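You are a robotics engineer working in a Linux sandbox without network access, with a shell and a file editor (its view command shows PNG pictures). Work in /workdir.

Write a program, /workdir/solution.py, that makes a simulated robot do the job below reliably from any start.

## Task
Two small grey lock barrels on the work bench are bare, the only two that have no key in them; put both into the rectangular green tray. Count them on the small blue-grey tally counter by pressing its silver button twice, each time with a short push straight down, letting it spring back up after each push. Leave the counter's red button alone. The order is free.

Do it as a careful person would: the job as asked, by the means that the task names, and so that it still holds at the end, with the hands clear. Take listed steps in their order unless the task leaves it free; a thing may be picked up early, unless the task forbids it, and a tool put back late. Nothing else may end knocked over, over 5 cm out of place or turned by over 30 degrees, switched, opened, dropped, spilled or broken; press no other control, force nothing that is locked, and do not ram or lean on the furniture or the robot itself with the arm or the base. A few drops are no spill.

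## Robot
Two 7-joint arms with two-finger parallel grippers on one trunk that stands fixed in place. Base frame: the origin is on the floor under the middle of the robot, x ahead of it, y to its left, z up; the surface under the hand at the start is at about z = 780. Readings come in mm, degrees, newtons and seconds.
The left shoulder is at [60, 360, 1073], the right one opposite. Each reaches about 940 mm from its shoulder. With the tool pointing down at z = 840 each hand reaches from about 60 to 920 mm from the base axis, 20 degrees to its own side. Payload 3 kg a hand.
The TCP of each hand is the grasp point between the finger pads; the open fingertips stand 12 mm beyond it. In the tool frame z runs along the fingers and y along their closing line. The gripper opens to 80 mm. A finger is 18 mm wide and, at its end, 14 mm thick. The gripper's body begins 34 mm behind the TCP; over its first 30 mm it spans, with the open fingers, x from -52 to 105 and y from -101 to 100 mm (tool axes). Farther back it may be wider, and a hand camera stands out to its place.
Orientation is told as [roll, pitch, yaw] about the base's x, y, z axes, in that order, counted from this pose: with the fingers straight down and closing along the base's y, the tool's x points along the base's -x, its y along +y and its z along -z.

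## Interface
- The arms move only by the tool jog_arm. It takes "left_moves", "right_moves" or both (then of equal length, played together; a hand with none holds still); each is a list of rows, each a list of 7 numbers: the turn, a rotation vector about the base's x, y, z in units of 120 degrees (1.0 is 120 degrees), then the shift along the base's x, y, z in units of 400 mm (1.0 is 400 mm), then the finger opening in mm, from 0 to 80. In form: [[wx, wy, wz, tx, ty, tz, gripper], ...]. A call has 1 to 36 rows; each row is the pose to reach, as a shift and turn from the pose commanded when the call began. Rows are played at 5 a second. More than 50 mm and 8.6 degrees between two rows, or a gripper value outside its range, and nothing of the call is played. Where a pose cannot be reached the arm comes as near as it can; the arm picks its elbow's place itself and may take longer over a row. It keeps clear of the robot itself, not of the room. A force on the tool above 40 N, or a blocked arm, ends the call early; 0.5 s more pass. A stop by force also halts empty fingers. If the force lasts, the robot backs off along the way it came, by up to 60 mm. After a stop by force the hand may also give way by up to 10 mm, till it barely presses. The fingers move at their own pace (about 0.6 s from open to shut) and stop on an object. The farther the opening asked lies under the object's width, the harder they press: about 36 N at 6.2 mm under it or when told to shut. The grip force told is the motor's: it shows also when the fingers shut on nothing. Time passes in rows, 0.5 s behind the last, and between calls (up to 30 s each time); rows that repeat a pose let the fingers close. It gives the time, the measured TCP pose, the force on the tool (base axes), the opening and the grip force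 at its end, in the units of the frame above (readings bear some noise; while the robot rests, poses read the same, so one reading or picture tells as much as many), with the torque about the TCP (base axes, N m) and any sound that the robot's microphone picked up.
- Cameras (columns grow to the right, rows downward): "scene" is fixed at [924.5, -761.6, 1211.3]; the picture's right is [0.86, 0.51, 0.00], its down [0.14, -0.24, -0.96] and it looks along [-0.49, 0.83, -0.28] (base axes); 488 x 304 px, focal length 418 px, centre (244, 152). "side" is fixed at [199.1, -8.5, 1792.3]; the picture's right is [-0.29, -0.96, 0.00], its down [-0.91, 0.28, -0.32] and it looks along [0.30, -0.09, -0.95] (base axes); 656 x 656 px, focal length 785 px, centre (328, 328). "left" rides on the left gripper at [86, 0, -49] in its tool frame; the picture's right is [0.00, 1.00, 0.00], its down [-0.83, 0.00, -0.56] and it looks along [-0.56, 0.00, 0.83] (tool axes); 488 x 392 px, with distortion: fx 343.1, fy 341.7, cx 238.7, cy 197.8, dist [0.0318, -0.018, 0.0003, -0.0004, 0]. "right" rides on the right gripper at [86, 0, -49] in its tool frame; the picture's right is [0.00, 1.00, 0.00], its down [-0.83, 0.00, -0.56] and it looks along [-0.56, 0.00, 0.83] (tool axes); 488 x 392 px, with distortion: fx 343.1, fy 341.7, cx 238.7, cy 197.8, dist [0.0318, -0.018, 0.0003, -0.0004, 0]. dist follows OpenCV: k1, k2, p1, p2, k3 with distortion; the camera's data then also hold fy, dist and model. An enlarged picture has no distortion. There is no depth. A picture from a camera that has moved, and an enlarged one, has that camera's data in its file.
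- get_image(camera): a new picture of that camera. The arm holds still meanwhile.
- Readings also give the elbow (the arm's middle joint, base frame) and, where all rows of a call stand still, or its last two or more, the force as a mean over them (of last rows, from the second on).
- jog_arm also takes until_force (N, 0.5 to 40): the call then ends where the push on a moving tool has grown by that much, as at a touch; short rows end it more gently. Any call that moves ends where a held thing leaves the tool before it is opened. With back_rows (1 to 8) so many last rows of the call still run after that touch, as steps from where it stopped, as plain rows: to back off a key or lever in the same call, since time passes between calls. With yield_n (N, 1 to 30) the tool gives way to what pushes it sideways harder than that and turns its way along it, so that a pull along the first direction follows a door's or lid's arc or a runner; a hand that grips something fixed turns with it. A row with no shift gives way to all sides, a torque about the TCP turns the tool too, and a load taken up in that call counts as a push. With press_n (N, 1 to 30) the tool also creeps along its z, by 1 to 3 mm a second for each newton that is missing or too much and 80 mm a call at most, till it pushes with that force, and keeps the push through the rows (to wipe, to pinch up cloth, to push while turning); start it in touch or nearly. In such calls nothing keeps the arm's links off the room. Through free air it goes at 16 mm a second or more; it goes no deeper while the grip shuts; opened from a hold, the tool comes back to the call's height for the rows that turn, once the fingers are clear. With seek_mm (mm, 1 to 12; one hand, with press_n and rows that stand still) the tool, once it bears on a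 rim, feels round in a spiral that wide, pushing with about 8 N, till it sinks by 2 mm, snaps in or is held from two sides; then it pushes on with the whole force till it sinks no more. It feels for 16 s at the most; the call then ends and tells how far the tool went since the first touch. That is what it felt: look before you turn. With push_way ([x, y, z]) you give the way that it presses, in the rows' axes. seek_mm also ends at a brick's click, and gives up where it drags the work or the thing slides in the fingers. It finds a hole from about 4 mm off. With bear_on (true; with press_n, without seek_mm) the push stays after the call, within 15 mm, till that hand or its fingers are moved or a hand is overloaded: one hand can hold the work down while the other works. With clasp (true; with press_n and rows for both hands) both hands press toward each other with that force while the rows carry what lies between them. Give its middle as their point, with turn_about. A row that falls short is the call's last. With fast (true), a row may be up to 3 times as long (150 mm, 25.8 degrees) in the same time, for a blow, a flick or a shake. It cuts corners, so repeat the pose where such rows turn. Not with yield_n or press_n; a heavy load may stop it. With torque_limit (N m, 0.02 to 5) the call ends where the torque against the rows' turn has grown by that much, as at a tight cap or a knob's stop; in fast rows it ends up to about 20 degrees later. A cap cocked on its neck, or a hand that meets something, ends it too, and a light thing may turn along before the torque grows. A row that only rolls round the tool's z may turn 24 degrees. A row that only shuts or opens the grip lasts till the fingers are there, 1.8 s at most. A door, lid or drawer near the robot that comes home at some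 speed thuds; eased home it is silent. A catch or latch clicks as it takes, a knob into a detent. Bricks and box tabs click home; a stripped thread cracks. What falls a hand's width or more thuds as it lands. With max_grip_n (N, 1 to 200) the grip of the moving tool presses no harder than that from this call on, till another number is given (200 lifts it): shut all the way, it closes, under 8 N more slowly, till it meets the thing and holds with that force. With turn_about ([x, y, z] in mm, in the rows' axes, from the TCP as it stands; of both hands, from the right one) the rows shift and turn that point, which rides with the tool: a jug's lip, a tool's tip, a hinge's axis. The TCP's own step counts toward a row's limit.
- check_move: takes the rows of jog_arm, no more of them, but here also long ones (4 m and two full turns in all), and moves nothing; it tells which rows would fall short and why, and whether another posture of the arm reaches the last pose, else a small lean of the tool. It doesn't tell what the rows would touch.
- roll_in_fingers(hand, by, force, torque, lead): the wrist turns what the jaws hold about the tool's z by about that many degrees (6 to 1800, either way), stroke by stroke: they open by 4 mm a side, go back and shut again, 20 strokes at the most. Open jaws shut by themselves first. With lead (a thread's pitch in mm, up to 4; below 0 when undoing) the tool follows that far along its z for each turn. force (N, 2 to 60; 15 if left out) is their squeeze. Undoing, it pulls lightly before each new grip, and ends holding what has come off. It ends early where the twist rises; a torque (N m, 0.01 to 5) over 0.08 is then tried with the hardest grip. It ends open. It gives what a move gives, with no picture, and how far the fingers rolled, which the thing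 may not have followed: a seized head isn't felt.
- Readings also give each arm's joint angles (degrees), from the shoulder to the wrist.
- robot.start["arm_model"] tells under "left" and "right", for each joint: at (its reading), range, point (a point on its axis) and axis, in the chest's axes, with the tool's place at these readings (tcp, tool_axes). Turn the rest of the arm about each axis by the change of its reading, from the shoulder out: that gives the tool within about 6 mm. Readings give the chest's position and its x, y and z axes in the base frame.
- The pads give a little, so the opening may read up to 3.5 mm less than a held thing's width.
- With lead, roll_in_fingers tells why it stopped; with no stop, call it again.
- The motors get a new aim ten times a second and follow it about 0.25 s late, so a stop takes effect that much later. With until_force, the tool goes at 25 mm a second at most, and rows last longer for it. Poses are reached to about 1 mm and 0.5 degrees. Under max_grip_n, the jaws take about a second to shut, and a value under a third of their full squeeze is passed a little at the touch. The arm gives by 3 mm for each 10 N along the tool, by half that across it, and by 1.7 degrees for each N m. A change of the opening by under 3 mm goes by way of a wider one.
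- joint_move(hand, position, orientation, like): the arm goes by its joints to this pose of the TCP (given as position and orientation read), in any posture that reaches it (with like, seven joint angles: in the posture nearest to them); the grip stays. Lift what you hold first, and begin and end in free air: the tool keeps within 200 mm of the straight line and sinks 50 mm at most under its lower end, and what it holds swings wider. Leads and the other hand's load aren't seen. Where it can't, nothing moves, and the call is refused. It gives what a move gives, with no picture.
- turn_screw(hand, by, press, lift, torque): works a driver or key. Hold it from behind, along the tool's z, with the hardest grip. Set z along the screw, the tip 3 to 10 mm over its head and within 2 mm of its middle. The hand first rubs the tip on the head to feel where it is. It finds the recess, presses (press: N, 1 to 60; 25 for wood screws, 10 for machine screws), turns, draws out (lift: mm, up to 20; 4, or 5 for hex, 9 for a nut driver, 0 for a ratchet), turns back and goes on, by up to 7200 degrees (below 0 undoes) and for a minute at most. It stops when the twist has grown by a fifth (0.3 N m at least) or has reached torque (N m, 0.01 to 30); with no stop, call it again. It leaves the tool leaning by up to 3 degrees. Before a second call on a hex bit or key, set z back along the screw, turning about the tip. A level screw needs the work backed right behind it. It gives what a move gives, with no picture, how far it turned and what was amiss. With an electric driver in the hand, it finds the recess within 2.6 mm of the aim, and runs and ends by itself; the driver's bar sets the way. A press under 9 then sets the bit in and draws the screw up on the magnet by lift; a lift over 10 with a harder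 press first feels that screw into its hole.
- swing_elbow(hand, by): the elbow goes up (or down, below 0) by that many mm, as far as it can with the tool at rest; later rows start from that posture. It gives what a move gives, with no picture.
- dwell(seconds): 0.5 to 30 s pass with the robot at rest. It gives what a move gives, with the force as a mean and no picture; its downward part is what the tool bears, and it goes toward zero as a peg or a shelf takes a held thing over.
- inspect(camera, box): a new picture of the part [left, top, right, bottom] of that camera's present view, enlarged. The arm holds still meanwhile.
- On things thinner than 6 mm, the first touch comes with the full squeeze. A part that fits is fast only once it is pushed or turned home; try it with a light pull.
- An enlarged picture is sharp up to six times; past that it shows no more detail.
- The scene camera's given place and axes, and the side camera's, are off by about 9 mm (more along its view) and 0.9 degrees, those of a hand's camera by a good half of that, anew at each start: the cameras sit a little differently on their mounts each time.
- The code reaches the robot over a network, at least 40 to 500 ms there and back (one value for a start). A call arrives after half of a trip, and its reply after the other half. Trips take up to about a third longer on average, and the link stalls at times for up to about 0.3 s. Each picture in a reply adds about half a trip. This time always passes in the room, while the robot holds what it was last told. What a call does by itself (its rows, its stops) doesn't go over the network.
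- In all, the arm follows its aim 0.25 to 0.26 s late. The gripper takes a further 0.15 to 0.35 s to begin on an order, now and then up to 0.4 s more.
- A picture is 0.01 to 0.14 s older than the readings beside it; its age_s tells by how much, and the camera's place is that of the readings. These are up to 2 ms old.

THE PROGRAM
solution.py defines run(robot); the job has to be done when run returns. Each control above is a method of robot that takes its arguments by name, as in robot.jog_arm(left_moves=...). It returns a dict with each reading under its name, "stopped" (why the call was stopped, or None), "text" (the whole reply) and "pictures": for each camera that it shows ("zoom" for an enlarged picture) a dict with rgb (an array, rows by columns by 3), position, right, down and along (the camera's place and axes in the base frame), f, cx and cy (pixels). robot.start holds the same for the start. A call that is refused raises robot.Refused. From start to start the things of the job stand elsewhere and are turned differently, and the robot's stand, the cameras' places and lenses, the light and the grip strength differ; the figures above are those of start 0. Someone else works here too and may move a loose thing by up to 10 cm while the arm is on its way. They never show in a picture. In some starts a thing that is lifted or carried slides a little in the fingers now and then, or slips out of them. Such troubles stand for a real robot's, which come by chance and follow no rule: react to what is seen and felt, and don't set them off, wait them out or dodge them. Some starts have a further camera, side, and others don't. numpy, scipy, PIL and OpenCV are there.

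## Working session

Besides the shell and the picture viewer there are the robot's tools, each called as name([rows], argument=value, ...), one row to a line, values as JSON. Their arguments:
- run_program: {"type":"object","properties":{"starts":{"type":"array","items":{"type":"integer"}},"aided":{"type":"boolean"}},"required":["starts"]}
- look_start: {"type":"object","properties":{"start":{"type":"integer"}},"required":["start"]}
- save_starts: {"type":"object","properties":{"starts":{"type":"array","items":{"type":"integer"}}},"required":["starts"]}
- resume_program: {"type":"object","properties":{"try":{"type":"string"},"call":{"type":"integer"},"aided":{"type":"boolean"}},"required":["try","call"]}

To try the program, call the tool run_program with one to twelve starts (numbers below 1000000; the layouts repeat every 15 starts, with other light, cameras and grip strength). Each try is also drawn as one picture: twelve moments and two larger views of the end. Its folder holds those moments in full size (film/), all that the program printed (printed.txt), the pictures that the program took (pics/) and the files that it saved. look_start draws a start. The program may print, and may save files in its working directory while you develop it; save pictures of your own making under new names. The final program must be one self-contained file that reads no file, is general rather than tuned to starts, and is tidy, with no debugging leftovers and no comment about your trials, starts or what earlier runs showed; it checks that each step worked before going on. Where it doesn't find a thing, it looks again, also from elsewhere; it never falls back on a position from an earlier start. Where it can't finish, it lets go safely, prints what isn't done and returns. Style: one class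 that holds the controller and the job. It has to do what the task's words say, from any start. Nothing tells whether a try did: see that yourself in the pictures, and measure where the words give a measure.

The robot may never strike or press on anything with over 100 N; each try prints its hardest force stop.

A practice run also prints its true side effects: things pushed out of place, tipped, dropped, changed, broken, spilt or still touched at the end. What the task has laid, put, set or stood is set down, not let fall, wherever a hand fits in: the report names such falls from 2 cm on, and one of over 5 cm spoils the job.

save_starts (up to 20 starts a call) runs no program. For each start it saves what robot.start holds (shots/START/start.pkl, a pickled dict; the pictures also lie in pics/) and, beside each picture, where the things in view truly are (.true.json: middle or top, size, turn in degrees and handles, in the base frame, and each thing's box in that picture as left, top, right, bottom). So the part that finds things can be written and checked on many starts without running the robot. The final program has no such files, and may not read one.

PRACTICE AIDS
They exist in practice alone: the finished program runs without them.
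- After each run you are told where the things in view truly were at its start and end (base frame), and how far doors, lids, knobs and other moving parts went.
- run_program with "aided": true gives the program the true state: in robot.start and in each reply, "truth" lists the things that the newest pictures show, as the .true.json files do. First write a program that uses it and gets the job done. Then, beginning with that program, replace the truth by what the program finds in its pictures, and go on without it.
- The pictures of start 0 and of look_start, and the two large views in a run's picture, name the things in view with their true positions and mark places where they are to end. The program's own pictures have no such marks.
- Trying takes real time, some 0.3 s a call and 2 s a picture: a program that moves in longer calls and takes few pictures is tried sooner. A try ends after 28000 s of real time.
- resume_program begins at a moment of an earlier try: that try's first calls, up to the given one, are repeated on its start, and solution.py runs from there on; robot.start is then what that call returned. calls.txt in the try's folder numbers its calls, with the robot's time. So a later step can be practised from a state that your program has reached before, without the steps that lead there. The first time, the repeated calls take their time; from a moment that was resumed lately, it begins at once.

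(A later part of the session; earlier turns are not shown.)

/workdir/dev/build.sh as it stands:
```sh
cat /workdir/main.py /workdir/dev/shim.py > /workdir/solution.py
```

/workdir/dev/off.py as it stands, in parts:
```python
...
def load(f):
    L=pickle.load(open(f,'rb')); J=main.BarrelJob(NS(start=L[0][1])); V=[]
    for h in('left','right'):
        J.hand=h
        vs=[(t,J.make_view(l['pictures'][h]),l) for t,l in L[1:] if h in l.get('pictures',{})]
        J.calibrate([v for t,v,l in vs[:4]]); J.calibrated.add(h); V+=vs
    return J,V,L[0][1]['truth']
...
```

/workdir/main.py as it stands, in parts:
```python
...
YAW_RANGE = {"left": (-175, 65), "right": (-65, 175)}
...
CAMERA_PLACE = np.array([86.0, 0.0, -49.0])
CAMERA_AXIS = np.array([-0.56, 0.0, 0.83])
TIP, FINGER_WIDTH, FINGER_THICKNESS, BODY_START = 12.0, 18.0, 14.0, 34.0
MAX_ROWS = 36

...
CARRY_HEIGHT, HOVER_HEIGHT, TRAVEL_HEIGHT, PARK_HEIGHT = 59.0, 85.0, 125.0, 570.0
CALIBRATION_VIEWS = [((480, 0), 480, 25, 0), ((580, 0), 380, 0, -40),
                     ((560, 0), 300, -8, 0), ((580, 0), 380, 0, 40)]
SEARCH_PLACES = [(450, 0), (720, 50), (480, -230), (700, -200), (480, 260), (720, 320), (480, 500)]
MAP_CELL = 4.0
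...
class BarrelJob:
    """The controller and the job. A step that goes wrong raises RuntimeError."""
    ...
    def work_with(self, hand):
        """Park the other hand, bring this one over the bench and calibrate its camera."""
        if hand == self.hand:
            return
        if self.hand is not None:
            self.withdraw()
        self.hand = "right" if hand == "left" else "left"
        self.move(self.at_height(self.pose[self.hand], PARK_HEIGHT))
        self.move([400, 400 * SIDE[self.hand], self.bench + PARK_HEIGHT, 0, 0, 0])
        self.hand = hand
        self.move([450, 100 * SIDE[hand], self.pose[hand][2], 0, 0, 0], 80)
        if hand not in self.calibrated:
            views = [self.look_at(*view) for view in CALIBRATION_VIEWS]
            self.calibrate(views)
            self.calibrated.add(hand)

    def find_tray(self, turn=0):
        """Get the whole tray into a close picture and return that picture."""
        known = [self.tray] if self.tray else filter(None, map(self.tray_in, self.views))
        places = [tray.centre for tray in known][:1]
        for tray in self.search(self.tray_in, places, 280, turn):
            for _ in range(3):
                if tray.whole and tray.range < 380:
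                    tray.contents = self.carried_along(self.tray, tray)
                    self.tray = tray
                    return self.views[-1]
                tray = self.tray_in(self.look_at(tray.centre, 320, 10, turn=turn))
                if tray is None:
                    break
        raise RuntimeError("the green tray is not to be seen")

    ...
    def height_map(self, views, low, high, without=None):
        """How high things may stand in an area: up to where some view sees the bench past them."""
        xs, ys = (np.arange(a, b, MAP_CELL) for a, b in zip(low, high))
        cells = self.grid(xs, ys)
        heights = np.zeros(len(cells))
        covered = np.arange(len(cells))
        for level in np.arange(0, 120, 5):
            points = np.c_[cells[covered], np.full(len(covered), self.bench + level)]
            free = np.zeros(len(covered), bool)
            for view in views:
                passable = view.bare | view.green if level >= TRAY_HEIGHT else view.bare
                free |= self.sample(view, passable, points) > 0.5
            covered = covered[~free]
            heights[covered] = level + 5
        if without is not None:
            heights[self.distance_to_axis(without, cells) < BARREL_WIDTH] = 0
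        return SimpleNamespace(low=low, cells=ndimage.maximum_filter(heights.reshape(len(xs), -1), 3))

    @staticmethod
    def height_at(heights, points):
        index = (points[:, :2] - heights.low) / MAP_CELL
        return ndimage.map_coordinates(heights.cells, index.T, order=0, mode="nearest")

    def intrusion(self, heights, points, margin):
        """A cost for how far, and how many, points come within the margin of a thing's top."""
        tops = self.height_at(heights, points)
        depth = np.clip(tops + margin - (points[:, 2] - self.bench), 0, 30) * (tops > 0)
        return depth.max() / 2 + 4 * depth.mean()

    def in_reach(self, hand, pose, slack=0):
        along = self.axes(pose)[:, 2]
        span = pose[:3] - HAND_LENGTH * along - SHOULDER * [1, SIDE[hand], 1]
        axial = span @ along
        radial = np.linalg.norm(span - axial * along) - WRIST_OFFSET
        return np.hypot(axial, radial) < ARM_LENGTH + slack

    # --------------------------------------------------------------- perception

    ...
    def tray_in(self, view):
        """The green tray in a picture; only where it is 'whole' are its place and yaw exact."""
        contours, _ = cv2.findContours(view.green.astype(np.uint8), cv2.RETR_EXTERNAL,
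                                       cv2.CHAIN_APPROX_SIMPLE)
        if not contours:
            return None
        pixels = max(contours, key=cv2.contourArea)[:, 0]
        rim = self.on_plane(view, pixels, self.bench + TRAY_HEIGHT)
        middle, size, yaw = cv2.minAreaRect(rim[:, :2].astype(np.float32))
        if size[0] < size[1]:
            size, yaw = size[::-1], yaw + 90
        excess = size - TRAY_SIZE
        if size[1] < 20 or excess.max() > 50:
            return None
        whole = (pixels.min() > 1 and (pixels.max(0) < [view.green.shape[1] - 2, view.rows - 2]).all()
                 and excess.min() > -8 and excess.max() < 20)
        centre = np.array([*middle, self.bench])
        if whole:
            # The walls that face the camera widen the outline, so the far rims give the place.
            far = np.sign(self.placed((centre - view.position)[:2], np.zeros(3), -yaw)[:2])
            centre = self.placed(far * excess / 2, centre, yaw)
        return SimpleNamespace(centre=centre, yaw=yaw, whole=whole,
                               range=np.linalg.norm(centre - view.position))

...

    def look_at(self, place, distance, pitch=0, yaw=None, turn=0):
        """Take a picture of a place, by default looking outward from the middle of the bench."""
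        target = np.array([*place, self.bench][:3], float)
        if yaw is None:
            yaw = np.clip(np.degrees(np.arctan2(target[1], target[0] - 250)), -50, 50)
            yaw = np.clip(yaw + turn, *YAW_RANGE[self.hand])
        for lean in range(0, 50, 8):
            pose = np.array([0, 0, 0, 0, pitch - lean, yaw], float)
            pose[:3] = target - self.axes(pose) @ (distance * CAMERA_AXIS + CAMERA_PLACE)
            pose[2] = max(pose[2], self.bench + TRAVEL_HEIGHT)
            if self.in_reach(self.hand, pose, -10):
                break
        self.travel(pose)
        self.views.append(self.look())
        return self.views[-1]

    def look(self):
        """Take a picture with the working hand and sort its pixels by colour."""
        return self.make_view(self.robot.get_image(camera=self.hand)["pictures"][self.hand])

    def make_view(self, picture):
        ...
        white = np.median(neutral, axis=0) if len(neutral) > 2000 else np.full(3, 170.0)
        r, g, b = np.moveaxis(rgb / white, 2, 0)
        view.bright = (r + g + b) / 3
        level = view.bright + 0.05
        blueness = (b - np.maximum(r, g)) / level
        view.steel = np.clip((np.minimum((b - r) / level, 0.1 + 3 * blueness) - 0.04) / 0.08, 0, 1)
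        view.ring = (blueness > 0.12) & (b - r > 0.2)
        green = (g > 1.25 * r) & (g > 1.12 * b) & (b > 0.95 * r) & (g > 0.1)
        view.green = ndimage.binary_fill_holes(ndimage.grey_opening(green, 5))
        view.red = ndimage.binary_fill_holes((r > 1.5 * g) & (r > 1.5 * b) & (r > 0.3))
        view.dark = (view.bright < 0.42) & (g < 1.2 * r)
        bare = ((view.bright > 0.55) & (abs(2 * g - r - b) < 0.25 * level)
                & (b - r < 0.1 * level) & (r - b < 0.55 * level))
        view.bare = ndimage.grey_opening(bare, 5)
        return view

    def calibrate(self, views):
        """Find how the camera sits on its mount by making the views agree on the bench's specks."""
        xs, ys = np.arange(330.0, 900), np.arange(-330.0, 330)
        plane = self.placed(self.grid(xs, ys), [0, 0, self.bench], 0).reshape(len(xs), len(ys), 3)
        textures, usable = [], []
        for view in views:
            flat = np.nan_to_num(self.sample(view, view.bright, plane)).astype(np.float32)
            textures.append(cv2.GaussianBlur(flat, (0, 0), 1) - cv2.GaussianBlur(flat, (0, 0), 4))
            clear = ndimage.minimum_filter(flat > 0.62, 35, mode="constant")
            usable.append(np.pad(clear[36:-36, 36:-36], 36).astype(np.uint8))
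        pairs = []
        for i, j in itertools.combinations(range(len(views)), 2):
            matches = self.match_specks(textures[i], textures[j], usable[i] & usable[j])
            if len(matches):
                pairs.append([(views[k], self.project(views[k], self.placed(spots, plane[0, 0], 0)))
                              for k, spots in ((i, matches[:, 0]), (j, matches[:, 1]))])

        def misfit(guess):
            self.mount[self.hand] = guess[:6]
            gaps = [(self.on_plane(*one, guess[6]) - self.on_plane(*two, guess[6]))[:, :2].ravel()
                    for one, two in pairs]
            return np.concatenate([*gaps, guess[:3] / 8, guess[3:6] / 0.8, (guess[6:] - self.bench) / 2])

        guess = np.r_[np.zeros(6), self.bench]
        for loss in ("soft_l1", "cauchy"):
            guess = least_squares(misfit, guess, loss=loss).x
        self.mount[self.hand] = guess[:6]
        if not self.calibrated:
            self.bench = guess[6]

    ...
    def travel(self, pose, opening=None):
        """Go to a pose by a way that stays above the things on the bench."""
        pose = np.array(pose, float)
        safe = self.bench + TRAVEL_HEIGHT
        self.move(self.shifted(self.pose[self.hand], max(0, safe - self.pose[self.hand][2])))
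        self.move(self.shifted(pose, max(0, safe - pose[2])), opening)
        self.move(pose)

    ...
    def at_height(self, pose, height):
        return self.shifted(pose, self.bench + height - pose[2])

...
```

```bash
cd /workdir && cut -c1-230 runs/005_start0/trace.txt | sed -n 1,160p | awk '{gsub("fill_tray>","");gsub(">move>jog","");gsub(">travel","~");print}' | cut -c1-190
```

```text
1 t2.4 work_with r n9 [438.5, -299.0, 1349.0] [0.0, 0.0, 0.0] F[0.6, 0.9, -1.5] w80.1 q7=7.2  
2 t4.3 work_with r n6 [400.3, -401.7, 1349.4] [0.0, 0.0, 0.0] F[-0.3, -0.4, 0.1] w80.1 q7=-4.0  
3 t6.8 work_with l n8 [450.8, 99.8, 1149.9] [0.0, 0.0, 0.0] F[0.9, -0.5, 1.3] w79.6 q7=31.3  
4 t9.0 work_with>look_at~ l n8 [461.1, 0.0, 1174.7] [-0.2, 24.9, -0.1] F[0.2, -0.8, 0.2] w79.6 q7=37.4  
5 work_with>look_at>look get_image {'camera': 'left'}
6 t12.4 work_with>look_at~ l n12 [482.7, 82.5, 1046.3] [0.1, -0.1, -39.8] F[-0.1, -0.3, 0.1] w79.6 q7=-7.4  
7 work_with>look_at>look get_image {'camera': 'left'}
8 t15.6 work_with>look_at~ l n11 [450.7, 0.4, 966.6] [0.0, -7.8, -0.1] F[-0.6, 0.4, -0.5] w79.6 q7=51.0  
9 work_with>look_at>look get_image {'camera': 'left'}
10 t18.8 work_with>look_at~ l n11 [482.3, -81.1, 1046.0] [0.2, -0.2, 40.1] F[1.3, 0.0, 0.1] w79.6 q7=89.2  
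11 work_with>look_at>look get_image {'camera': 'left'}
12 t24.2 check_tray>find_tray>search>look_at~ l n21 [371.2, -180.0, 973.4] [0.2, 10.1, -49.9] F[0.3, 0.4, -0.6] w79.6 q7=17.6  
13 check_tray>find_tray>search>look_at>look get_image {'camera': 'left'}
14 t26.0 check_tray>find_tray>look_at~ l n4 [358.0, -166.6, 1010.1] [0.2, 10.1, -49.9] F[-1.2, -0.4, 0.4] w79.6 q7=16.7  
15 check_tray>find_tray>look_at>look get_image {'camera': 'left'}
16 t27.8 check_tray>find_tray>look_at~ l n3 [358.5, -165.3, 1010.8] [0.2, 10.1, -49.9] F[0.1, -0.3, 0.1] w79.6 q7=16.6  
17 check_tray>find_tray>look_at>look get_image {'camera': 'left'}
18 check_tray>find_tray>look_at>look get_image {'camera': 'left'}
19 t30.4 check_tray>find_tray>search>look_at~ l n7 [326.2, -127.9, 1128.9] [0.2, 10.1, -49.9] F[0.3, 0.1, 0.0] w79.6 q7=13.1  
20 check_tray>find_tray>search>look_at>look get_image {'camera': 'left'}
21 t32.8 check_tray>find_tray>look_at~ l n7 [359.0, -168.5, 1008.6] [0.2, 10.1, -49.9] F[-0.7, 0.2, -0.3] w79.6 q7=16.8  
22 check_tray>find_tray>look_at>look get_image {'camera': 'left'}
23 t34.3 check_tray>find_tray>look_at~ l n3 [358.2, -166.9, 1010.1] [0.2, 10.0, -49.9] F[-0.4, -0.9, -0.3] w79.6 q7=16.7  
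24 check_tray>find_tray>look_at>look get_image {'camera': 'left'}
25 check_tray>find_tray>look_at>look get_image {'camera': 'left'}
26 t38.2 check_tray>find_tray>search>look_at~ l n13 [350.5, 0.1, 1109.8] [0.2, 10.0, 0.1] F[-0.1, -0.2, 0.2] w79.6 q7=41.4  
27 check_tray>find_tray>search>look_at>look get_image {'camera': 'left'}
28 t41.8 check_tray>find_tray>look_at~ l n13 [363.0, -156.4, 1010.6] [0.1, 10.1, -49.8] F[-0.6, 0.0, -0.2] w79.6 q7=15.5  
29 check_tray>find_tray>look_at>look get_image {'camera': 'left'}
30 t43.5 check_tray>find_tray>look_at~ l n3 [358.3, -166.2, 1010.0] [0.1, 10.1, -49.8] F[-0.6, 0.3, -0.4] w79.6 q7=16.6  
31 check_tray>find_tray>look_at>look get_image {'camera': 'left'}
32 check_tray>find_tray>look_at>look get_image {'camera': 'left'}
33 t47.7 check_tray>find_tray>search>look_at~ l n15 [621.8, 39.5, 1109.9] [-0.2, 10.1, 6.0] F[-0.5, 0.0, 0.3] w79.6 q7=36.3  
34 check_tray>find_tray>search>look_at>look get_image {'camera': 'left'}
35 t51.3 check_tray>find_tray>search>look_at~ l n13 [408.9, -160.8, 1111.0] [0.2, 10.2, -44.7] F[0.4, -0.4, -0.5] w79.6 q7=16.6  
36 check_tray>find_tray>search>look_at>look get_image {'camera': 'left'}
37 t53.5 check_tray>find_tray>look_at~ l n6 [359.7, -169.1, 1011.6] [0.2, 10.2, -49.8] F[0.3, 0.9, -0.3] w79.6 q7=16.6  
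38 check_tray>find_tray>look_at>look get_image {'camera': 'left'}
39 t55.1 check_tray>find_tray>look_at~ l n3 [357.9, -166.5, 1010.9] [0.2, 10.1, -49.8] F[0.0, 0.2, 0.9] w79.6 q7=16.5  
40 check_tray>find_tray>look_at>look get_image {'camera': 'left'}
41 check_tray>find_tray>look_at>look get_image {'camera': 'left'}
42 t58.3 check_tray>find_tray>search>look_at~ l n10 [567.9, -141.9, 1093.9] [-0.1, 2.2, -24.0] F[-0.1, 0.5, -0.1] w79.6 q7=25.6  
43 check_tray>find_tray>search>look_at>look get_image {'camera': 'left'}
44 t62.9 check_tray>find_tray>search>look_at~ l n18 [414.0, 186.0, 1110.7] [0.2, 10.0, 48.7] F[-0.1, 0.2, -0.1] w79.6 q7=63.9  
45 check_tray>find_tray>search>look_at>look get_image {'camera': 'left'}
46 t66.1 check_tray>find_tray>search>look_at~ l n11 [638.0, 265.6, 1110.6] [-0.1, 10.2, 34.4] F[-0.9, 0.3, 0.0] w79.6 q7=39.7  
47 check_tray>find_tray>search>look_at>look get_image {'camera': 'left'}
48 t69.5 check_tray>find_tray>search>look_at~ l n12 [416.6, 424.6, 1111.4] [-0.2, 10.0, 49.9] F[-0.1, 1.0, -0.1] w79.6 q7=38.5  
49 check_tray>find_tray>search>look_at>look get_image {'camera': 'left'}
50 t74.5 check_tray>find_tray>search>look_at~ l n20 [379.9, -70.0, 1109.6] [0.2, 9.9, 44.9] F[0.2, 0.0, 0.4] w79.6 q7=88.6  
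51 check_tray>find_tray>search>look_at>look get_image {'camera': 'left'}
52 t80.1 check_tray>find_tray>look_at~ l n22 [364.6, -154.3, 1009.9] [0.0, 10.1, -49.9] F[-0.2, -0.1, 0.3] w79.6 q7=17.6  
53 check_tray>find_tray>look_at>look get_image {'camera': 'left'}
54 t81.8 check_tray>find_tray>look_at~ l n3 [358.6, -166.3, 1009.9] [0.0, 10.1, -49.9] F[0.1, 0.2, -0.2] w79.6 q7=19.0  
55 check_tray>find_tray>look_at>look get_image {'camera': 'left'}
56 check_tray>find_tray>look_at>look get_image {'camera': 'left'}
57 t87.8 check_tray>find_tray>search>look_at~ l n24 [658.6, -27.6, 1111.6] [0.0, 9.9, 51.2] F[0.1, 0.2, -0.2] w79.6 q7=84.4  
58 check_tray>find_tray>search>look_at>look get_image {'camera': 'left'}
59 t91.6 check_tray>find_tray>search>look_at~ l n14 [381.5, -229.7, 1110.1] [0.1, 10.0, 0.0] F[0.5, -0.1, 0.3] w79.6 q7=65.7  
60 check_tray>find_tray>search>look_at>look get_image {'camera': 'left'}
61 t95.2 check_tray>find_tray>look_at~ l n13 [360.2, -166.5, 1009.8] [0.1, 10.0, -49.9] F[-0.5, -0.2, -0.1] w79.6 q7=18.8  
62 check_tray>find_tray>look_at>look get_image {'camera': 'left'}
63 t96.7 check_tray>find_tray>look_at~ l n3 [358.8, -166.1, 1010.1] [0.1, 10.0, -49.9] F[0.3, 0.7, -0.6] w79.6 q7=18.8  
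64 check_tray>find_tray>look_at>look get_image {'camera': 'left'}
65 check_tray>find_tray>look_at>look get_image {'camera': 'left'}
66 t101.6 check_tray>find_tray>search>look_at~ l n18 [489.9, -280.6, 1041.1] [0.0, -14.1, 20.8] F[0.3, -0.1, -0.1] w79.6 q7=87.9  
67 check_tray>find_tray>search>look_at>look get_image {'camera': 'left'}
68 t105.8 check_tray>find_tray>look_at~ l n16 [410.2, -138.0, 1010.5] [-0.1, 10.1, -40.8] F[0.6, -0.1, 0.1] w79.6 q7=21.6  
69 check_tray>find_tray>look_at>look get_image {'camera': 'left'}
70 t110.4 pick_barrel>find_loose_barrel>examine>look_at~ l n17 [447.9, -51.0, 1004.1] [0.2, 0.0, 29.1] F[-0.2, 0.5, -0.2] w79.6 q7=79.1  
71 pick_barrel>find_loose_barrel>examine>look_at>look get_image {'camera': 'left'}
72 t114.5 pick_barrel>find_loose_barrel>examine>look_at~ l n15 [449.8, 42.8, 1004.2] [-0.1, -0.1, -30.9] F[-0.8, -0.7, 0.9] w79.6 q7=6.8  
73 pick_barrel>find_loose_barrel>examine>look_at>look get_image {'camera': 'left'}
74 t117.9 pick_barrel~ l n11 [529.4, -7.3, 904.5] [-0.1, 0.0, -74.2] F[-0.7, -0.3, 0.2] w30.0 q7=-27.2  
75 t119.4 pick_barrel~ l n4 [529.7, -7.6, 864.5] [-0.1, 0.0, -74.1] F[-1.0, -0.1, -0.2] w30.0 q7=-25.4  
76 pick_barrel>look get_image {'camera': 'left'}
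77 t121.2 pick_barrel l n4 [529.0, -9.3, 837.3] [-0.1, 0.0, -74.2] F[0.1, -1.3, -0.6] w30.0 q7=-24.0  
78 t125.1 pick_barrel>feel_down>jog l n17 [529.7, -9.7, 792.4] [-0.1, 0.0, -74.1] F[-0.8, -0.1, 0.6] w30.0 q7=-22.2 stopped in row 16 (left hand): the force on the tool changed by as much as
79 t126.4 pick_barrel l n3 [529.7, -9.7, 793.3] [-0.1, 0.0, -74.1] F[-0.5, 0.0, 0.8] w30.0 q7=-22.2  
80 t128.1 pick_barrel>grip>jog l n3 [529.7, -9.7, 793.2] [-0.2, 0.0, -74.1] F[-0.3, 0.7, -0.6] w12.7 q7=-22.2  
81 t129.8 place_barrel>carry l n5 [530.2, -10.5, 838.3] [-0.2, 0.0, -74.1] F[-0.4, -0.3, -1.0] w12.7 q7=-24.1  
82 t132.3 place_barrel>carry l n8 [522.4, -62.8, 839.5] [0.0, 0.1, -49.5] F[0.2, 0.2, 0.0] w12.7 q7=2.5  
83 t135.8 place_barrel>carry l n14 [395.4, -235.0, 839.1] [0.1, 0.0, -24.7] F[0.4, 0.0, 1.1] w12.7 q7=43.4  
84 place_barrel>look get_image {'camera': 'left'}
85 t137.8 place_barrel>find_tray>search>look_at~ l n5 [396.4, -235.6, 906.2] [0.1, 0.0, -24.7] F[-0.2, 0.0, -1.1] w12.7 q7=42.3  
86 t140.1 place_barrel>find_tray>search>look_at~ l n8 [371.2, -180.3, 974.2] [-0.1, 10.0, -50.0] F[0.5, -1.1, 0.1] w12.7 q7=14.9  
87 place_barrel>find_tray>search>look_at>look get_image {'camera': 'left'}
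88 t141.9 place_barrel>find_tray>look_at~ l n4 [359.1, -166.7, 1010.5] [-0.1, 10.0, -50.0] F[0.7, -0.2, -0.7] w12.7 q7=14.3  
89 place_barrel>find_tray>look_at>look get_image {'camera': 'left'}
90 place_barrel>find_tray>look_at>look get_image {'camera': 'left'}
91 place_barrel>find_tray>look_at>look get_image {'camera': 'left'}
92 t144.8 place_barrel>find_tray>search>look_at~ l n7 [325.1, -128.4, 1128.7] [-0.1, 9.9, -49.9] F[-0.4, -0.2, -0.2] w12.7 q7=12.2  
93 place_barrel>find_tray>search>look_at>look get_image {'camera': 'left'}
94 t147.2 place_barrel>find_tray>look_at~ l n7 [357.9, -169.7, 1008.6] [-0.1, 9.9, -50.0] F[0.9, -0.1, 0.4] w12.7 q7=14.7  
95 place_barrel>find_tray>look_at>look get_image {'camera': 'left'}
96 t148.8 place_barrel>find_tray>look_at~ l n3 [357.9, -167.4, 1009.7] [-0.1, 9.9, -50.0] F[0.9, -0.3, -0.3] w12.7 q7=14.5  
97 place_barrel>find_tray>look_at>look get_image {'camera': 'left'}
98 t150.4 place_barrel>find_tray>look_at~ l n3 [357.9, -167.4, 1009.7] [-0.1, 9.9, -50.0] F[0.2, 0.1, 0.1] w12.7 q7=14.5  
99 place_barrel>find_tray>look_at>look get_image {'camera': 'left'}
100 t153.9 place_barrel>find_tray>search>look_at~ l n13 [351.7, -0.8, 1109.9] [0.3, 10.1, -0.1] F[0.3, 0.2, -0.2] w12.6 q7=42.6  
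101 place_barrel>find_tray>search>look_at>look get_image {'camera': 'left'}
102 t157.5 place_barrel>find_tray>look_at~ l n13 [362.5, -157.4, 1009.9] [0.0, 10.1, -49.8] F[-0.5, 0.0, -0.5] w12.6 q7=13.8  
103 place_barrel>find_tray>look_at>look get_image {'camera': 'left'}
104 t159.1 place_barrel>find_tray>look_at~ l n3 [357.9, -166.1, 1009.9] [0.0, 10.1, -49.7] F[-0.3, -0.3, -0.5] w12.6 q7=14.8  
105 place_barrel>find_tray>look_at>look get_image {'camera': 'left'}
106 t160.7 place_barrel>find_tray>look_at~ l n3 [358.0, -166.1, 1009.9] [0.0, 10.1, -49.8] F[0.1, -0.9, 0.4] w12.6 q7=14.8  
107 place_barrel>find_tray>look_at>look get_image {'camera': 'left'}
108 t164.6 place_barrel>find_tray>search>look_at~ l n15 [621.6, 41.3, 1110.1] [0.2, 10.0, 6.0] F[-0.3, 0.6, -1.2] w12.6 q7=34.7  
109 place_barrel>find_tray>search>look_at>look get_image {'camera': 'left'}
110 t168.2 place_barrel>find_tray>search>look_at~ l n13 [409.7, -160.5, 1109.0] [0.2, 10.0, -44.9] F[0.5, 0.3, -0.7] w12.6 q7=14.9  
111 place_barrel>find_tray>search>look_at>look get_image {'camera': 'left'}
112 t170.4 place_barrel>find_tray>look_at~ l n6 [359.0, -168.4, 1009.7] [0.2, 10.0, -49.8] F[1.1, 1.4, -0.6] w12.6 q7=15.0  
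113 place_barrel>find_tray>look_at>look get_image {'camera': 'left'}
114 t171.9 place_barrel>find_tray>look_at~ l n3 [358.7, -167.4, 1009.7] [0.2, 10.0, -49.8] F[0.4, 0.4, 0.1] w12.6 q7=15.0  
115 place_barrel>find_tray>look_at>look get_image {'camera': 'left'}
116 place_barrel>find_tray>look_at>look get_image {'camera': 'left'}
117 t175.2 place_barrel>find_tray>search>look_at~ l n10 [566.7, -141.2, 1093.5] [0.2, 2.1, -24.1] F[-0.1, -0.7, -0.2] w12.6 q7=24.3  
118 place_barrel>find_tray>search>look_at>look get_image {'camera': 'left'}
119 t179.8 place_barrel>find_tray>search>look_at~ l n18 [414.5, 186.3, 1110.5] [0.1, 10.3, 48.4] F[-0.3, 0.4, -0.8] w12.6 q7=65.7  
120 place_barrel>find_tray>search>look_at>look get_image {'camera': 'left'}
121 t183.0 place_barrel>find_tray>search>look_at~ l n11 [638.0, 265.2, 1110.9] [-0.1, 10.0, 34.2] F[0.3, 0.0, -0.7] w12.7 q7=39.0  
122 place_barrel>find_tray>search>look_at>look get_image {'camera': 'left'}
123 t186.3 place_barrel>find_tray>search>look_at~ l n12 [416.5, 424.2, 1109.0] [0.0, 10.1, 49.9] F[-0.7, -0.1, 0.0] w12.7 q7=41.4  
124 place_barrel>find_tray>search>look_at>look get_image {'camera': 'left'}
125 t191.4 place_barrel>find_tray>search>look_at~ l n20 [380.6, -69.5, 1111.9] [0.1, 10.1, 44.8] F[-0.1, -0.6, -0.3] w12.7 q7=88.8  
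126 place_barrel>find_tray>search>look_at>look get_image {'camera': 'left'}
127 t196.7 place_barrel>find_tray>look_at~ l n22 [363.8, -154.6, 1010.7] [0.0, 10.0, -50.2] F[-0.4, 0.5, -0.4] w12.7 q7=15.6  
128 place_barrel>find_tray>look_at>look get_image {'camera': 'left'}
129 t198.3 place_barrel>find_tray>look_at~ l n3 [357.0, -166.0, 1009.9] [0.0, 10.0, -50.2] F[0.1, 0.0, -0.4] w12.7 q7=17.0  
130 place_barrel>find_tray>look_at>look get_image {'camera': 'left'}
131 place_barrel>find_tray>look_at>look get_image {'camera': 'left'}
132 t204.4 place_barrel>find_tray>search>look_at~ l n24 [657.6, -26.7, 1110.0] [0.2, 10.0, 51.0] F[0.9, 1.0, 0.2] w12.7 q7=82.8  
133 place_barrel>find_tray>search>look_at>look get_image {'camera': 'left'}
134 t208.2 place_barrel>find_tray>search>look_at~ l n14 [381.1, -230.6, 1110.8] [0.4, 10.0, -0.1] F[0.5, -0.5, -0.3] w12.7 q7=63.8  
135 place_barrel>find_tray>search>look_at>look get_image {'camera': 'left'}
136 t211.7 place_barrel>find_tray>look_at~ l n13 [359.6, -166.3, 1009.6] [0.3, 10.1, -50.0] F[-0.4, -0.6, -0.6] w12.7 q7=16.7  
137 place_barrel>find_tray>look_at>look get_image {'camera': 'left'}
138 t213.3 place_barrel>find_tray>look_at~ l n3 [358.4, -166.2, 1009.6] [0.3, 10.1, -50.0] F[-0.7, -0.6, -0.1] w12.7 q7=16.8  
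139 place_barrel>find_tray>look_at>look get_image {'camera': 'left'}
140 place_barrel>find_tray>look_at>look get_image {'camera': 'left'}
141 t218.2 place_barrel>find_tray>search>look_at~ l n18 [489.1, -280.5, 1040.7] [0.3, -14.0, 20.6] F[-0.3, -0.4, 0.7] w12.7 q7=86.4  
142 place_barrel>find_tray>search>look_at>look get_image {'camera': 'left'}
143 t222.3 place_barrel>find_tray>look_at~ l n16 [410.8, -137.5, 1009.5] [0.2, 10.1, -40.6] F[-0.4, -0.2, -0.3] w12.7 q7=19.2  
144 place_barrel>find_tray>look_at>look get_image {'camera': 'left'}
## Trying again: the tray has been moved
145 t225.7 place_barrel>carry l n12 [410.2, -139.0, 839.5] [0.2, 10.1, -40.6] F[-0.1, -1.2, 0.0] w12.7 q7=22.8  
146 t228.4 place_barrel>carry l n8 [343.0, -66.0, 837.9] [0.2, 4.9, -32.9] F[-1.5, -1.9, -0.6] w12.7 q7=31.2  
147 t231.5 place_barrel>carry l n12 [395.9, -233.8, 838.6] [0.2, -0.2, -24.7] F[-0.4, 0.7, 0.9] w12.7 q7=46.7  
148 place_barrel>look get_image {'camera': 'left'}
149 t233.4 place_barrel>find_tray>search>look_at~ l n5 [397.1, -233.9, 905.7] [0.2, -0.3, -24.7] F[-0.4, -0.1, -0.2] w12.7 q7=45.1  
150 t235.7 place_barrel>find_tray>search>look_at~ l n8 [369.9, -181.2, 973.1] [0.1, 10.0, -49.8] F[0.3, -0.1, -0.1] w12.7 q7=17.5  
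151 place_barrel>find_tray>search>look_at>look get_image {'camera': 'left'}
152 t237.5 place_barrel>find_tray>look_at~ l n4 [358.5, -167.0, 1009.5] [0.1, 10.1, -49.8] F[0.6, -0.2, -0.4] w12.7 q7=16.6  
153 place_barrel>find_tray>look_at>look get_image {'camera': 'left'}
154 place_barrel>find_tray>look_at>look get_image {'camera': 'left'}
155 place_barrel>find_tray>look_at>look get_image {'camera': 'left'}
156 t240.5 place_barrel>find_tray>search>look_at~ l n7 [325.3, -126.8, 1129.1] [0.1, 10.1, -49.8] F[0.5, 0.4, -0.2] w12.7 q7=12.9  
157 place_barrel>find_tray>search>look_at>look get_image {'camera': 'left'}
158 t242.8 place_barrel>find_tray>look_at~ l n7 [358.6, -168.2, 1010.1] [0.1, 10.0, -49.8] F[-0.5, -0.3, 0.3] w12.7 q7=16.6  
159 place_barrel>find_tray>look_at>look get_image {'camera': 'left'}
```

```bash
cd /workdir && cat > dev/rep.py <<'E'
import sys,pickle,glob,time,numpy as np,cv2
sys.path.insert(0,'/workdir')
import main
from types import SimpleNamespace as NS
np.set_printoptions(precision=1,suppress=True,linewidth=220)
class Rep:
    def __init__(s,run):
        s.L=L=pickle.load(open(f'/workdir/runs/{run}/log.pkl','rb')); s.J=J=main.BarrelJob(NS(start=L[0][2])); s.c={}
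        s.pics=[i for i,(t,k,l) in enumerate(L) if i and l.get('pictures')]
        for h in('left','right'):
            ids=[i for i in s.pics if h in L[i][2]['pictures'] and 'work_with' in L[i][0]][:len(main.CALIBRATION_VIEWS)]
            if ids: J.hand=h; J.calibrate([s.v(i) for i in ids]); J.calibrated.add(h)
    def v(s,i):
        if i not in s.c:
            (h,p),=s.L[i][2]['pictures'].items(); s.J.hand=h; s.c[i]=s.J.make_view(p)
        return s.c[i]
    def im(s,i):
        (h,p),=s.L[i][2]['pictures'].items(); im=p['rgb'][...,::-1].copy(); cv2.putText(im,str(i),(4,16),0,.6,(0,255,255),2); return im
    def truth(s,i,name): return [t for t in s.L[i][2].get('truth',[]) if t['name']==name]
def g(m): return np.dstack([(np.clip(m*1.,0,1)*255).astype(np.uint8)]*3)
def sheet(ims,nc=4,out='/workdir/dev/a.png',scale=1):
    ims=list(ims)
    while len(ims)%nc: ims.append(ims[0]*0)
    a=np.vstack([np.hstack(ims[i:i+nc]) for i in range(0,len(ims),nc)])
    cv2.imwrite(out,cv2.resize(a,None,fx=scale,fy=scale,interpolation=cv2.INTER_AREA))
E
python3 - <<'E'
import sys; sys.path.insert(0,'/workdir/dev')
from rep import *
R=Rep('005_start0'); ids=[13,15,69,84]
sheet([R.im(i) for i in ids]+[g(R.v(i).green) for i in ids],scale=.75)
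for i in ids: print(R.J.tray_in(R.v(i)))
E
```

```text
namespace(centre=array([ 393.3, -208.3,  780.4]), yaw=65.4809341430664, whole=np.False_, range=np.float64(280.268975968932))
namespace(centre=array([ 393.2, -207.6,  780.4]), yaw=65.57601928710938, whole=np.False_, range=np.float64(320.9750906494911))
namespace(centre=array([ 394.9, -210.6,  780.4]), yaw=65.44559478759766, whole=np.True_, range=np.float64(321.1242494826482))
namespace(centre=array([ 390.2, -211.5,  780.4]), yaw=66.26200866699219, whole=np.False_, range=np.float64(131.22189325822805))
```

View /workdir/dev/a.png

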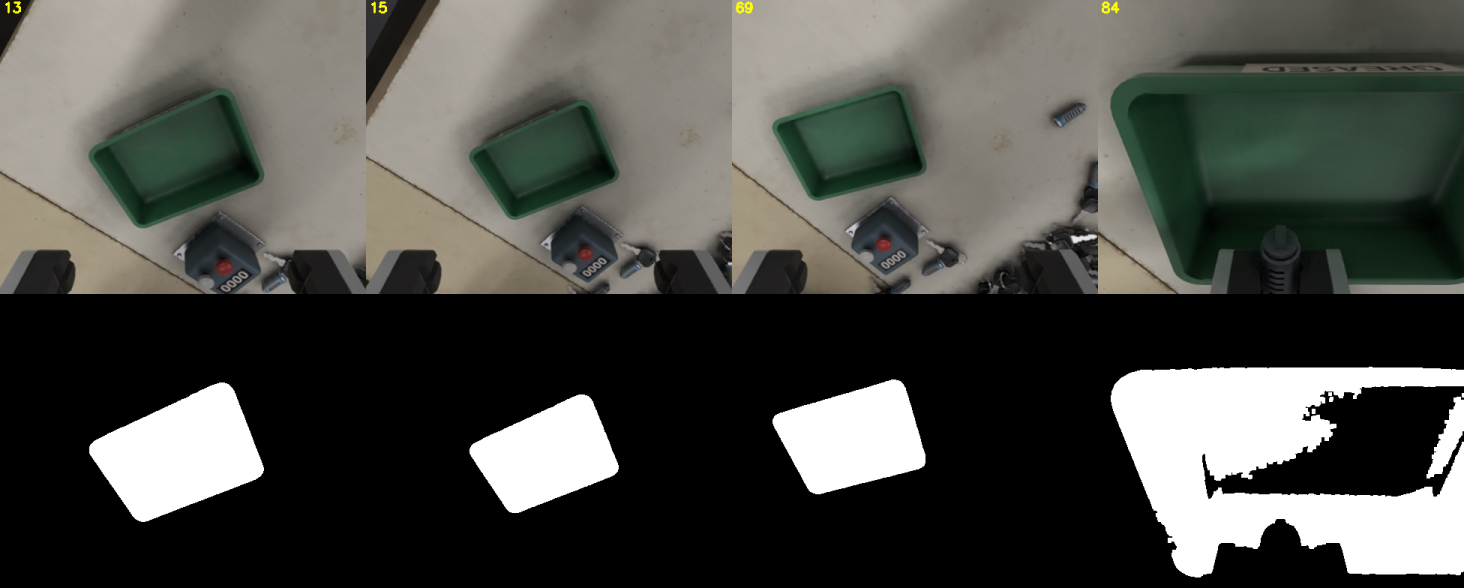

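```bash
cd /workdir && python3 - <<'E'
s=open('main.py').read()
def rep(a,b):
    global s
    assert s.count(a)==1,(a,s.count(a)); s=s.replace(a,b)
rep('''CAMERA_AXIS = np.array([-0.56, 0.0, 0.83])
''','''CAMERA_AXIS = np.array([-0.56, 0.0, 0.83])
LINE_OF_SIGHT = np.array([-0.42, 0.0, 0.91])  # to the middle of what the fingers leave free
''')
rep('''CALIBRATION_VIEWS = [((480, 0), 480, 25, 0), ((580, 0), 380, 0, -40),
                     ((560, 0), 300, -8, 0), ((580, 0), 380, 0, 40)]
''','''CALIBRATION_VIEWS = [(460, 0, 395, 0, 25, 0), (480, 80, 265, 0, 0, -40),
                     (450, 0, 185, 0, -8, 0), (480, -80, 265, 0, 0, 40)]
''')
rep('''            views = [self.look_at(*view) for view in CALIBRATION_VIEWS]
            self.calibrate(views)
''','''            self.calibrate([self.look_from(self.at_height(pose, pose[2]))
                            for pose in CALIBRATION_VIEWS])
''')
rep('''    def look_at(self, place, distance, pitch=0, yaw=None, turn=0):
        """Take a picture of a place, by default looking outward from the middle of the bench."""
        target = np.array([*place, self.bench][:3], float)
        if yaw is None:
            yaw = np.clip(np.degrees(np.arctan2(target[1], target[0] - 250)), -50, 50)
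            yaw = np.clip(yaw + turn, *YAW_RANGE[self.hand])
''','''    def look_at(self, place, distance, pitch=0, turn=0):
        """Take a picture of a place from the side that faces the middle of the bench."""
        target = np.array([*place, self.bench][:3], float)
        yaw = np.clip(np.degrees(np.arctan2(target[1], target[0] - 250)), -50, 50)
        yaw = np.clip(yaw + turn, *YAW_RANGE[self.hand])
''')
rep("(distance * CAMERA_AXIS + CAMERA_PLACE)","(distance * LINE_OF_SIGHT + CAMERA_PLACE)")
rep('''                break
        self.travel(pose)
        self.views.append(self.look())
''','''                break
        return self.look_from(pose)

    def look_from(self, pose):
        self.travel(pose)
        self.views.append(self.look())
''')
rep('''        view.green = ndimage.binary_fill_holes(ndimage.grey_opening(green, 5))
''','''        view.tray = self.largest_hull(ndimage.grey_opening(green, 5))
''')
rep('''    def calibrate(self, views):
''','''    @staticmethod
    def largest_hull(mask):
        """The convex outline of a mask's largest patch, filled."""
        contours, _ = cv2.findContours(mask.astype(np.uint8), cv2.RETR_EXTERNAL,
                                       cv2.CHAIN_APPROX_SIMPLE)
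        filled = np.zeros(mask.shape, np.uint8)
        if contours:
            cv2.fillConvexPoly(filled, cv2.convexHull(max(contours, key=cv2.contourArea)), 1)
        return filled > 0

    def calibrate(self, views):
''')
rep('''        contours, _ = cv2.findContours(view.green.astype(np.uint8), cv2.RETR_EXTERNAL,
                                       cv2.CHAIN_APPROX_SIMPLE)
        if not contours:
            return None
        pixels = max(contours, key=cv2.contourArea)[:, 0]
''','''        pixels = np.argwhere(view.tray & ~ndimage.binary_erosion(view.tray))[:, ::-1]
        if not len(pixels):
            return None
''')
s=s.replace("view.green","view.tray")
rep("self.look_at(tray.centre, 320, 10, turn=turn)","self.look_at(tray.centre, 320, 5, turn=turn)")
open('main.py','w').write(s)
E
cat > dev/tr.py <<'E'
import sys,re
for run in sys.argv[1:]:
    print('==',run); out=[]
    for l in open(f'/workdir/runs/{run}/trace.txt'):
        l=l.rstrip()
        if l.startswith(('##','mount')): out.append(l[:200]); continue
        if 'get_image' in l: continue
        l=l.replace('fill_tray>','').replace('>move>jog','').replace('>travel','~').replace('>jog','').replace('_barrels','').replace('_barrel','').replace('stopped in row','STOP').replace('the force on the tool changed by as much as','uf')
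        l=re.sub(r'(\d)\.\d(?=[,\]])',r'\1',l).replace(', ',',')
        if ('look_at' in l or 'look_from' in l or 'work_with' in l or 'withdraw' in l) and 'STOP' not in l:
            t=l.split(); k=t[2].split('>look')[0].replace('find_','')
            out.append(f"   {t[0]} {k} {t[5]}{t[6]}"); continue
        out.append(l[:170])
    print('\n'.join(out))
E
sh dev/build.sh
```

```text
(no output)
```

run_program(starts=[0], aided=true)

```text
start 0: the program ran to its end; ended at 232 s after 118 calls; force stops 0; side effects: none; picture: runs/006_start0/film.png
truly, at the start (base frame, mm): lock barrel middle [784.0, 83.0, 786.0], turned -150.0 degrees; parts tray middle [394.0, -209.0, 797.0], turned -115.0 degrees; lock barrel middle [529.0, -7.0, 786.0], turned 87.0 degrees; count key middle [504.0, -293.0, 830.0], slid to -0.0 (shut 0.0, open 6.0); zero key middle [504.0, -264.0, 830.0], slid to -0.0 (shut 0.0, open 6.0); lock set middle [737.0, 270.0, 795.0], turned 104.0 degrees; lock set middle [645.0, -36.0, 789.0], turned 150.0 degrees; key pair middle [745.0, 294.0, 808.0], turned 15.0 degrees; key pair middle [779.0, 261.0, 795.0], turned 119.0 degrees; key pair middle [760.0, 279.0, 788.0], turned -30.0 degrees; key pair middle [792.0, 287.0, 803.0], turned 153.0 degrees; desk lamp middle [365.0, -551.0, 1008.0], turned 145.0 degrees; lock set middle [597.0, -252.0, 786.0], turned -95.0 degrees; lock set middle [597.0, -353.0, 786.0], turned 95.0 degrees; lock set middle [799.0, 293.0, 803.0], turned -12.0 degrees; lock set middle [768.0, -51.0, 804.0], turned 179.0 degrees
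truly, at the end (base frame, mm): lock barrel middle [779.0, 79.0, 786.0], turned -151.0 degrees; parts tray middle [394.0, -209.0, 797.0], turned -115.0 degrees; lock barrel middle [391.0, -234.0, 790.0], turned 156.0 degrees; count key middle [504.0, -293.0, 830.0], slid to -0.0 (shut 0.0, open 6.0); lock set middle [645.0, -36.0, 789.0], turned 150.0 degrees; key pair middle [694.0, -98.0, 809.0], turned 79.0 degrees; lock set middle [704.0, -78.0, 799.0], turned 4.0 degrees
truly, parts that move: count key slides from 0 (shut) to 6 (open) mm: -0 at the start, -0 to -0 on the way, -0 at the end; zero key slides from 0 (shut) to 6 (open) mm: -0 at the start, -0 to -0 on the way, -0 at the end
55 Trying again: the tray has been moved
62 Trying again: the tray has been moved
69 Trying again: the tray has been moved
76 Trying again: the tray has been moved
83 Trying again: the tray has been moved
90 Trying again: the tray has been moved
97 Trying again: the tray has been moved
104 Trying again: the tray has been moved
111 Trying again: the tray has been moved
111 Giving up: the barrels are not all in the tray
118 Not done: 1 of 2 barrels in the tray, 0 of 2 counted.
```

```bash
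cd /workdir && python3 dev/tr.py 006_start0 | head -48; python3 - <<'E'
import sys; sys.path.insert(0,'/workdir/dev')
from rep import *
R=Rep('006_start0'); ids=[i for i in R.pics if 12<i<58][:12]
sheet([R.im(i) for i in ids],scale=.9)
E
```

```text
== 006_start0
   1 work_with [438,-299,1348][0,0,0]
   2 work_with [400,-402,1349][0,0,0]
   3 work_with [450,100,1149][0,0,0]
   4 work_with [459,0,1175][-0,24,-0]
   6 work_with [479,80,1045][0,-0,-40]
   8 work_with [450,0,965][0,-7,-0]
   10 work_with [479,-79,1045][0,-0,40]
   12 check_tray>tray>search [398,-214,987][0,10,-50]
   14 pick>loose>examine [487,-29,1028][-0,0,28]
   16 pick>loose>examine [487,19,1029][-0,-0,-31]
18 t37.1 pick~ l n15 [529,-7,904] [-0,-3,-88] F[1,-0,-0] w30.2 q7=-46.4
19 t38.6 pick~ l n4 [527,-8,864] [-0,-3,-88] F[1,0,0] w30.2 q7=-44.9
21 t40.4 pick l n4 [528,-12,837] [-0,-3,-88] F[0,0,0] w30.2 q7=-43.6
22 t44.2 pick>feel_down l n17 [529,-11,792] [-0,-3,-88] F[-0,-0,-0] w30.2 q7=-42.3 STOP 15 (left hand): uf was asked; the commanded pose now lies on the row's line,as far
23 t45.5 pick l n3 [528,-12,794] [-0,-3,-88] F[-0,0,0] w30.2 q7=-42.2
24 t47.1 pick>grip l n3 [528,-11,794] [-0,-3,-88] F[-0,0,-0] w13.0 q7=-42.2
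25 t48.8 place>carry l n5 [529,-11,840] [-0,-3,-88] F[-1,-0,0] w13.0 q7=-43.6
26 t51.6 place>carry l n9 [522,-63,839] [0,-2,-57] F[0,0,-1] w13.0 q7=-8.7
27 t55.0 place>carry l n14 [395,-235,841] [0,-0,-24] F[0,0,0] w13.0 q7=39.6
29 t58.9 place>feel_down l n17 [396,-236,798] [0,-0,-24] F[0,-1,0] w13.0 q7=40.0 STOP 14 (left hand): uf was asked; the commanded pose now lies on the row's line,as far a
30 t60.6 place>grip l n3 [394,-235,798] [0,-0,-24] F[-0,-0,0] w20.7 q7=40.1
   31 check_tray>tray>search [395,-234,904][0,-0,-24]
   32 check_tray>tray>search [397,-214,988][0,10,-49]
   34 pick>loose>search [416,1,1133][0,10,-0]
   36 pick>loose>search [685,46,1132][0,10,6]
   38 pick>loose>examine [749,54,1029][0,0,39]
   40 pick>loose>examine [741,102,1029][0,0,-21]
42 t82.0 pick~ l n11 [785,85,905] [0,0,-61] F[0,0,-0] w48.2 q7=-38.5
43 t83.5 pick~ l n4 [786,86,864] [0,0,-61] F[0,-0,-0] w48.2 q7=-38.4
45 t85.4 pick l n4 [785,84,836] [0,0,-61] F[-0,0,0] w48.2 q7=-38.2
46 t89.4 pick>feel_down l n17 [785,84,792] [0,0,-61] F[0,0,0] w48.1 q7=-38.2 STOP 17 (left hand): uf was asked; the commanded pose now lies on the row's line,as far along
47 t90.7 pick l n3 [785,85,793] [0,0,-61] F[-0,-0,-0] w48.2 q7=-38.2
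48 t92.3 pick>grip l n3 [785,85,793] [0,0,-61] F[-0,0,-1] w32.4 q7=-38.6
49 t94.0 place>carry l n5 [784,86,839] [0,0,-61] F[-0,0,-0] w32.4 q7=-38.6
50 t98.2 place>carry l n14 [581,62,838] [0,-0,-43] F[-0,-0,0] w32.4 q7=-11.3
51 t103.0 place>carry l n21 [376,-199,838] [0,-0,-25] F[-0,0,0] w32.4 q7=38.9
   53 place>tray>search [376,-198,903][0,-0,-25]
   54 place>tray>search [397,-215,988][-0,9,-50]
## Trying again: the tray has been moved
56 t110.5 place>carry l n11 [396,-215,838] [-0,9,-50] F[-0,1,-0] w32.4 q7=11.7
57 t113.8 place>carry l n11 [327,-87,839] [-0,5,-37] F[-0,0,-0] w32.4 q7=21.8
58 t116.3 place>carry l n9 [376,-200,838] [0,-0,-24] F[-1,-0,-0] w32.4 q7=38.5
   60 place>tray>search [377,-200,903][0,-0,-24]
   61 place>tray>search [397,-214,988][0,9,-50]
## Trying again: the tray has been moved
63 t123.8 place>carry l n11 [397,-215,838] [0,9,-50] F[-0,-0,-0] w32.4 q7=12.3
64 t127.0 place>carry l n11 [327,-86,839] [0,4,-37] F[-0,-0,0] w32.4 q7=21.9
```

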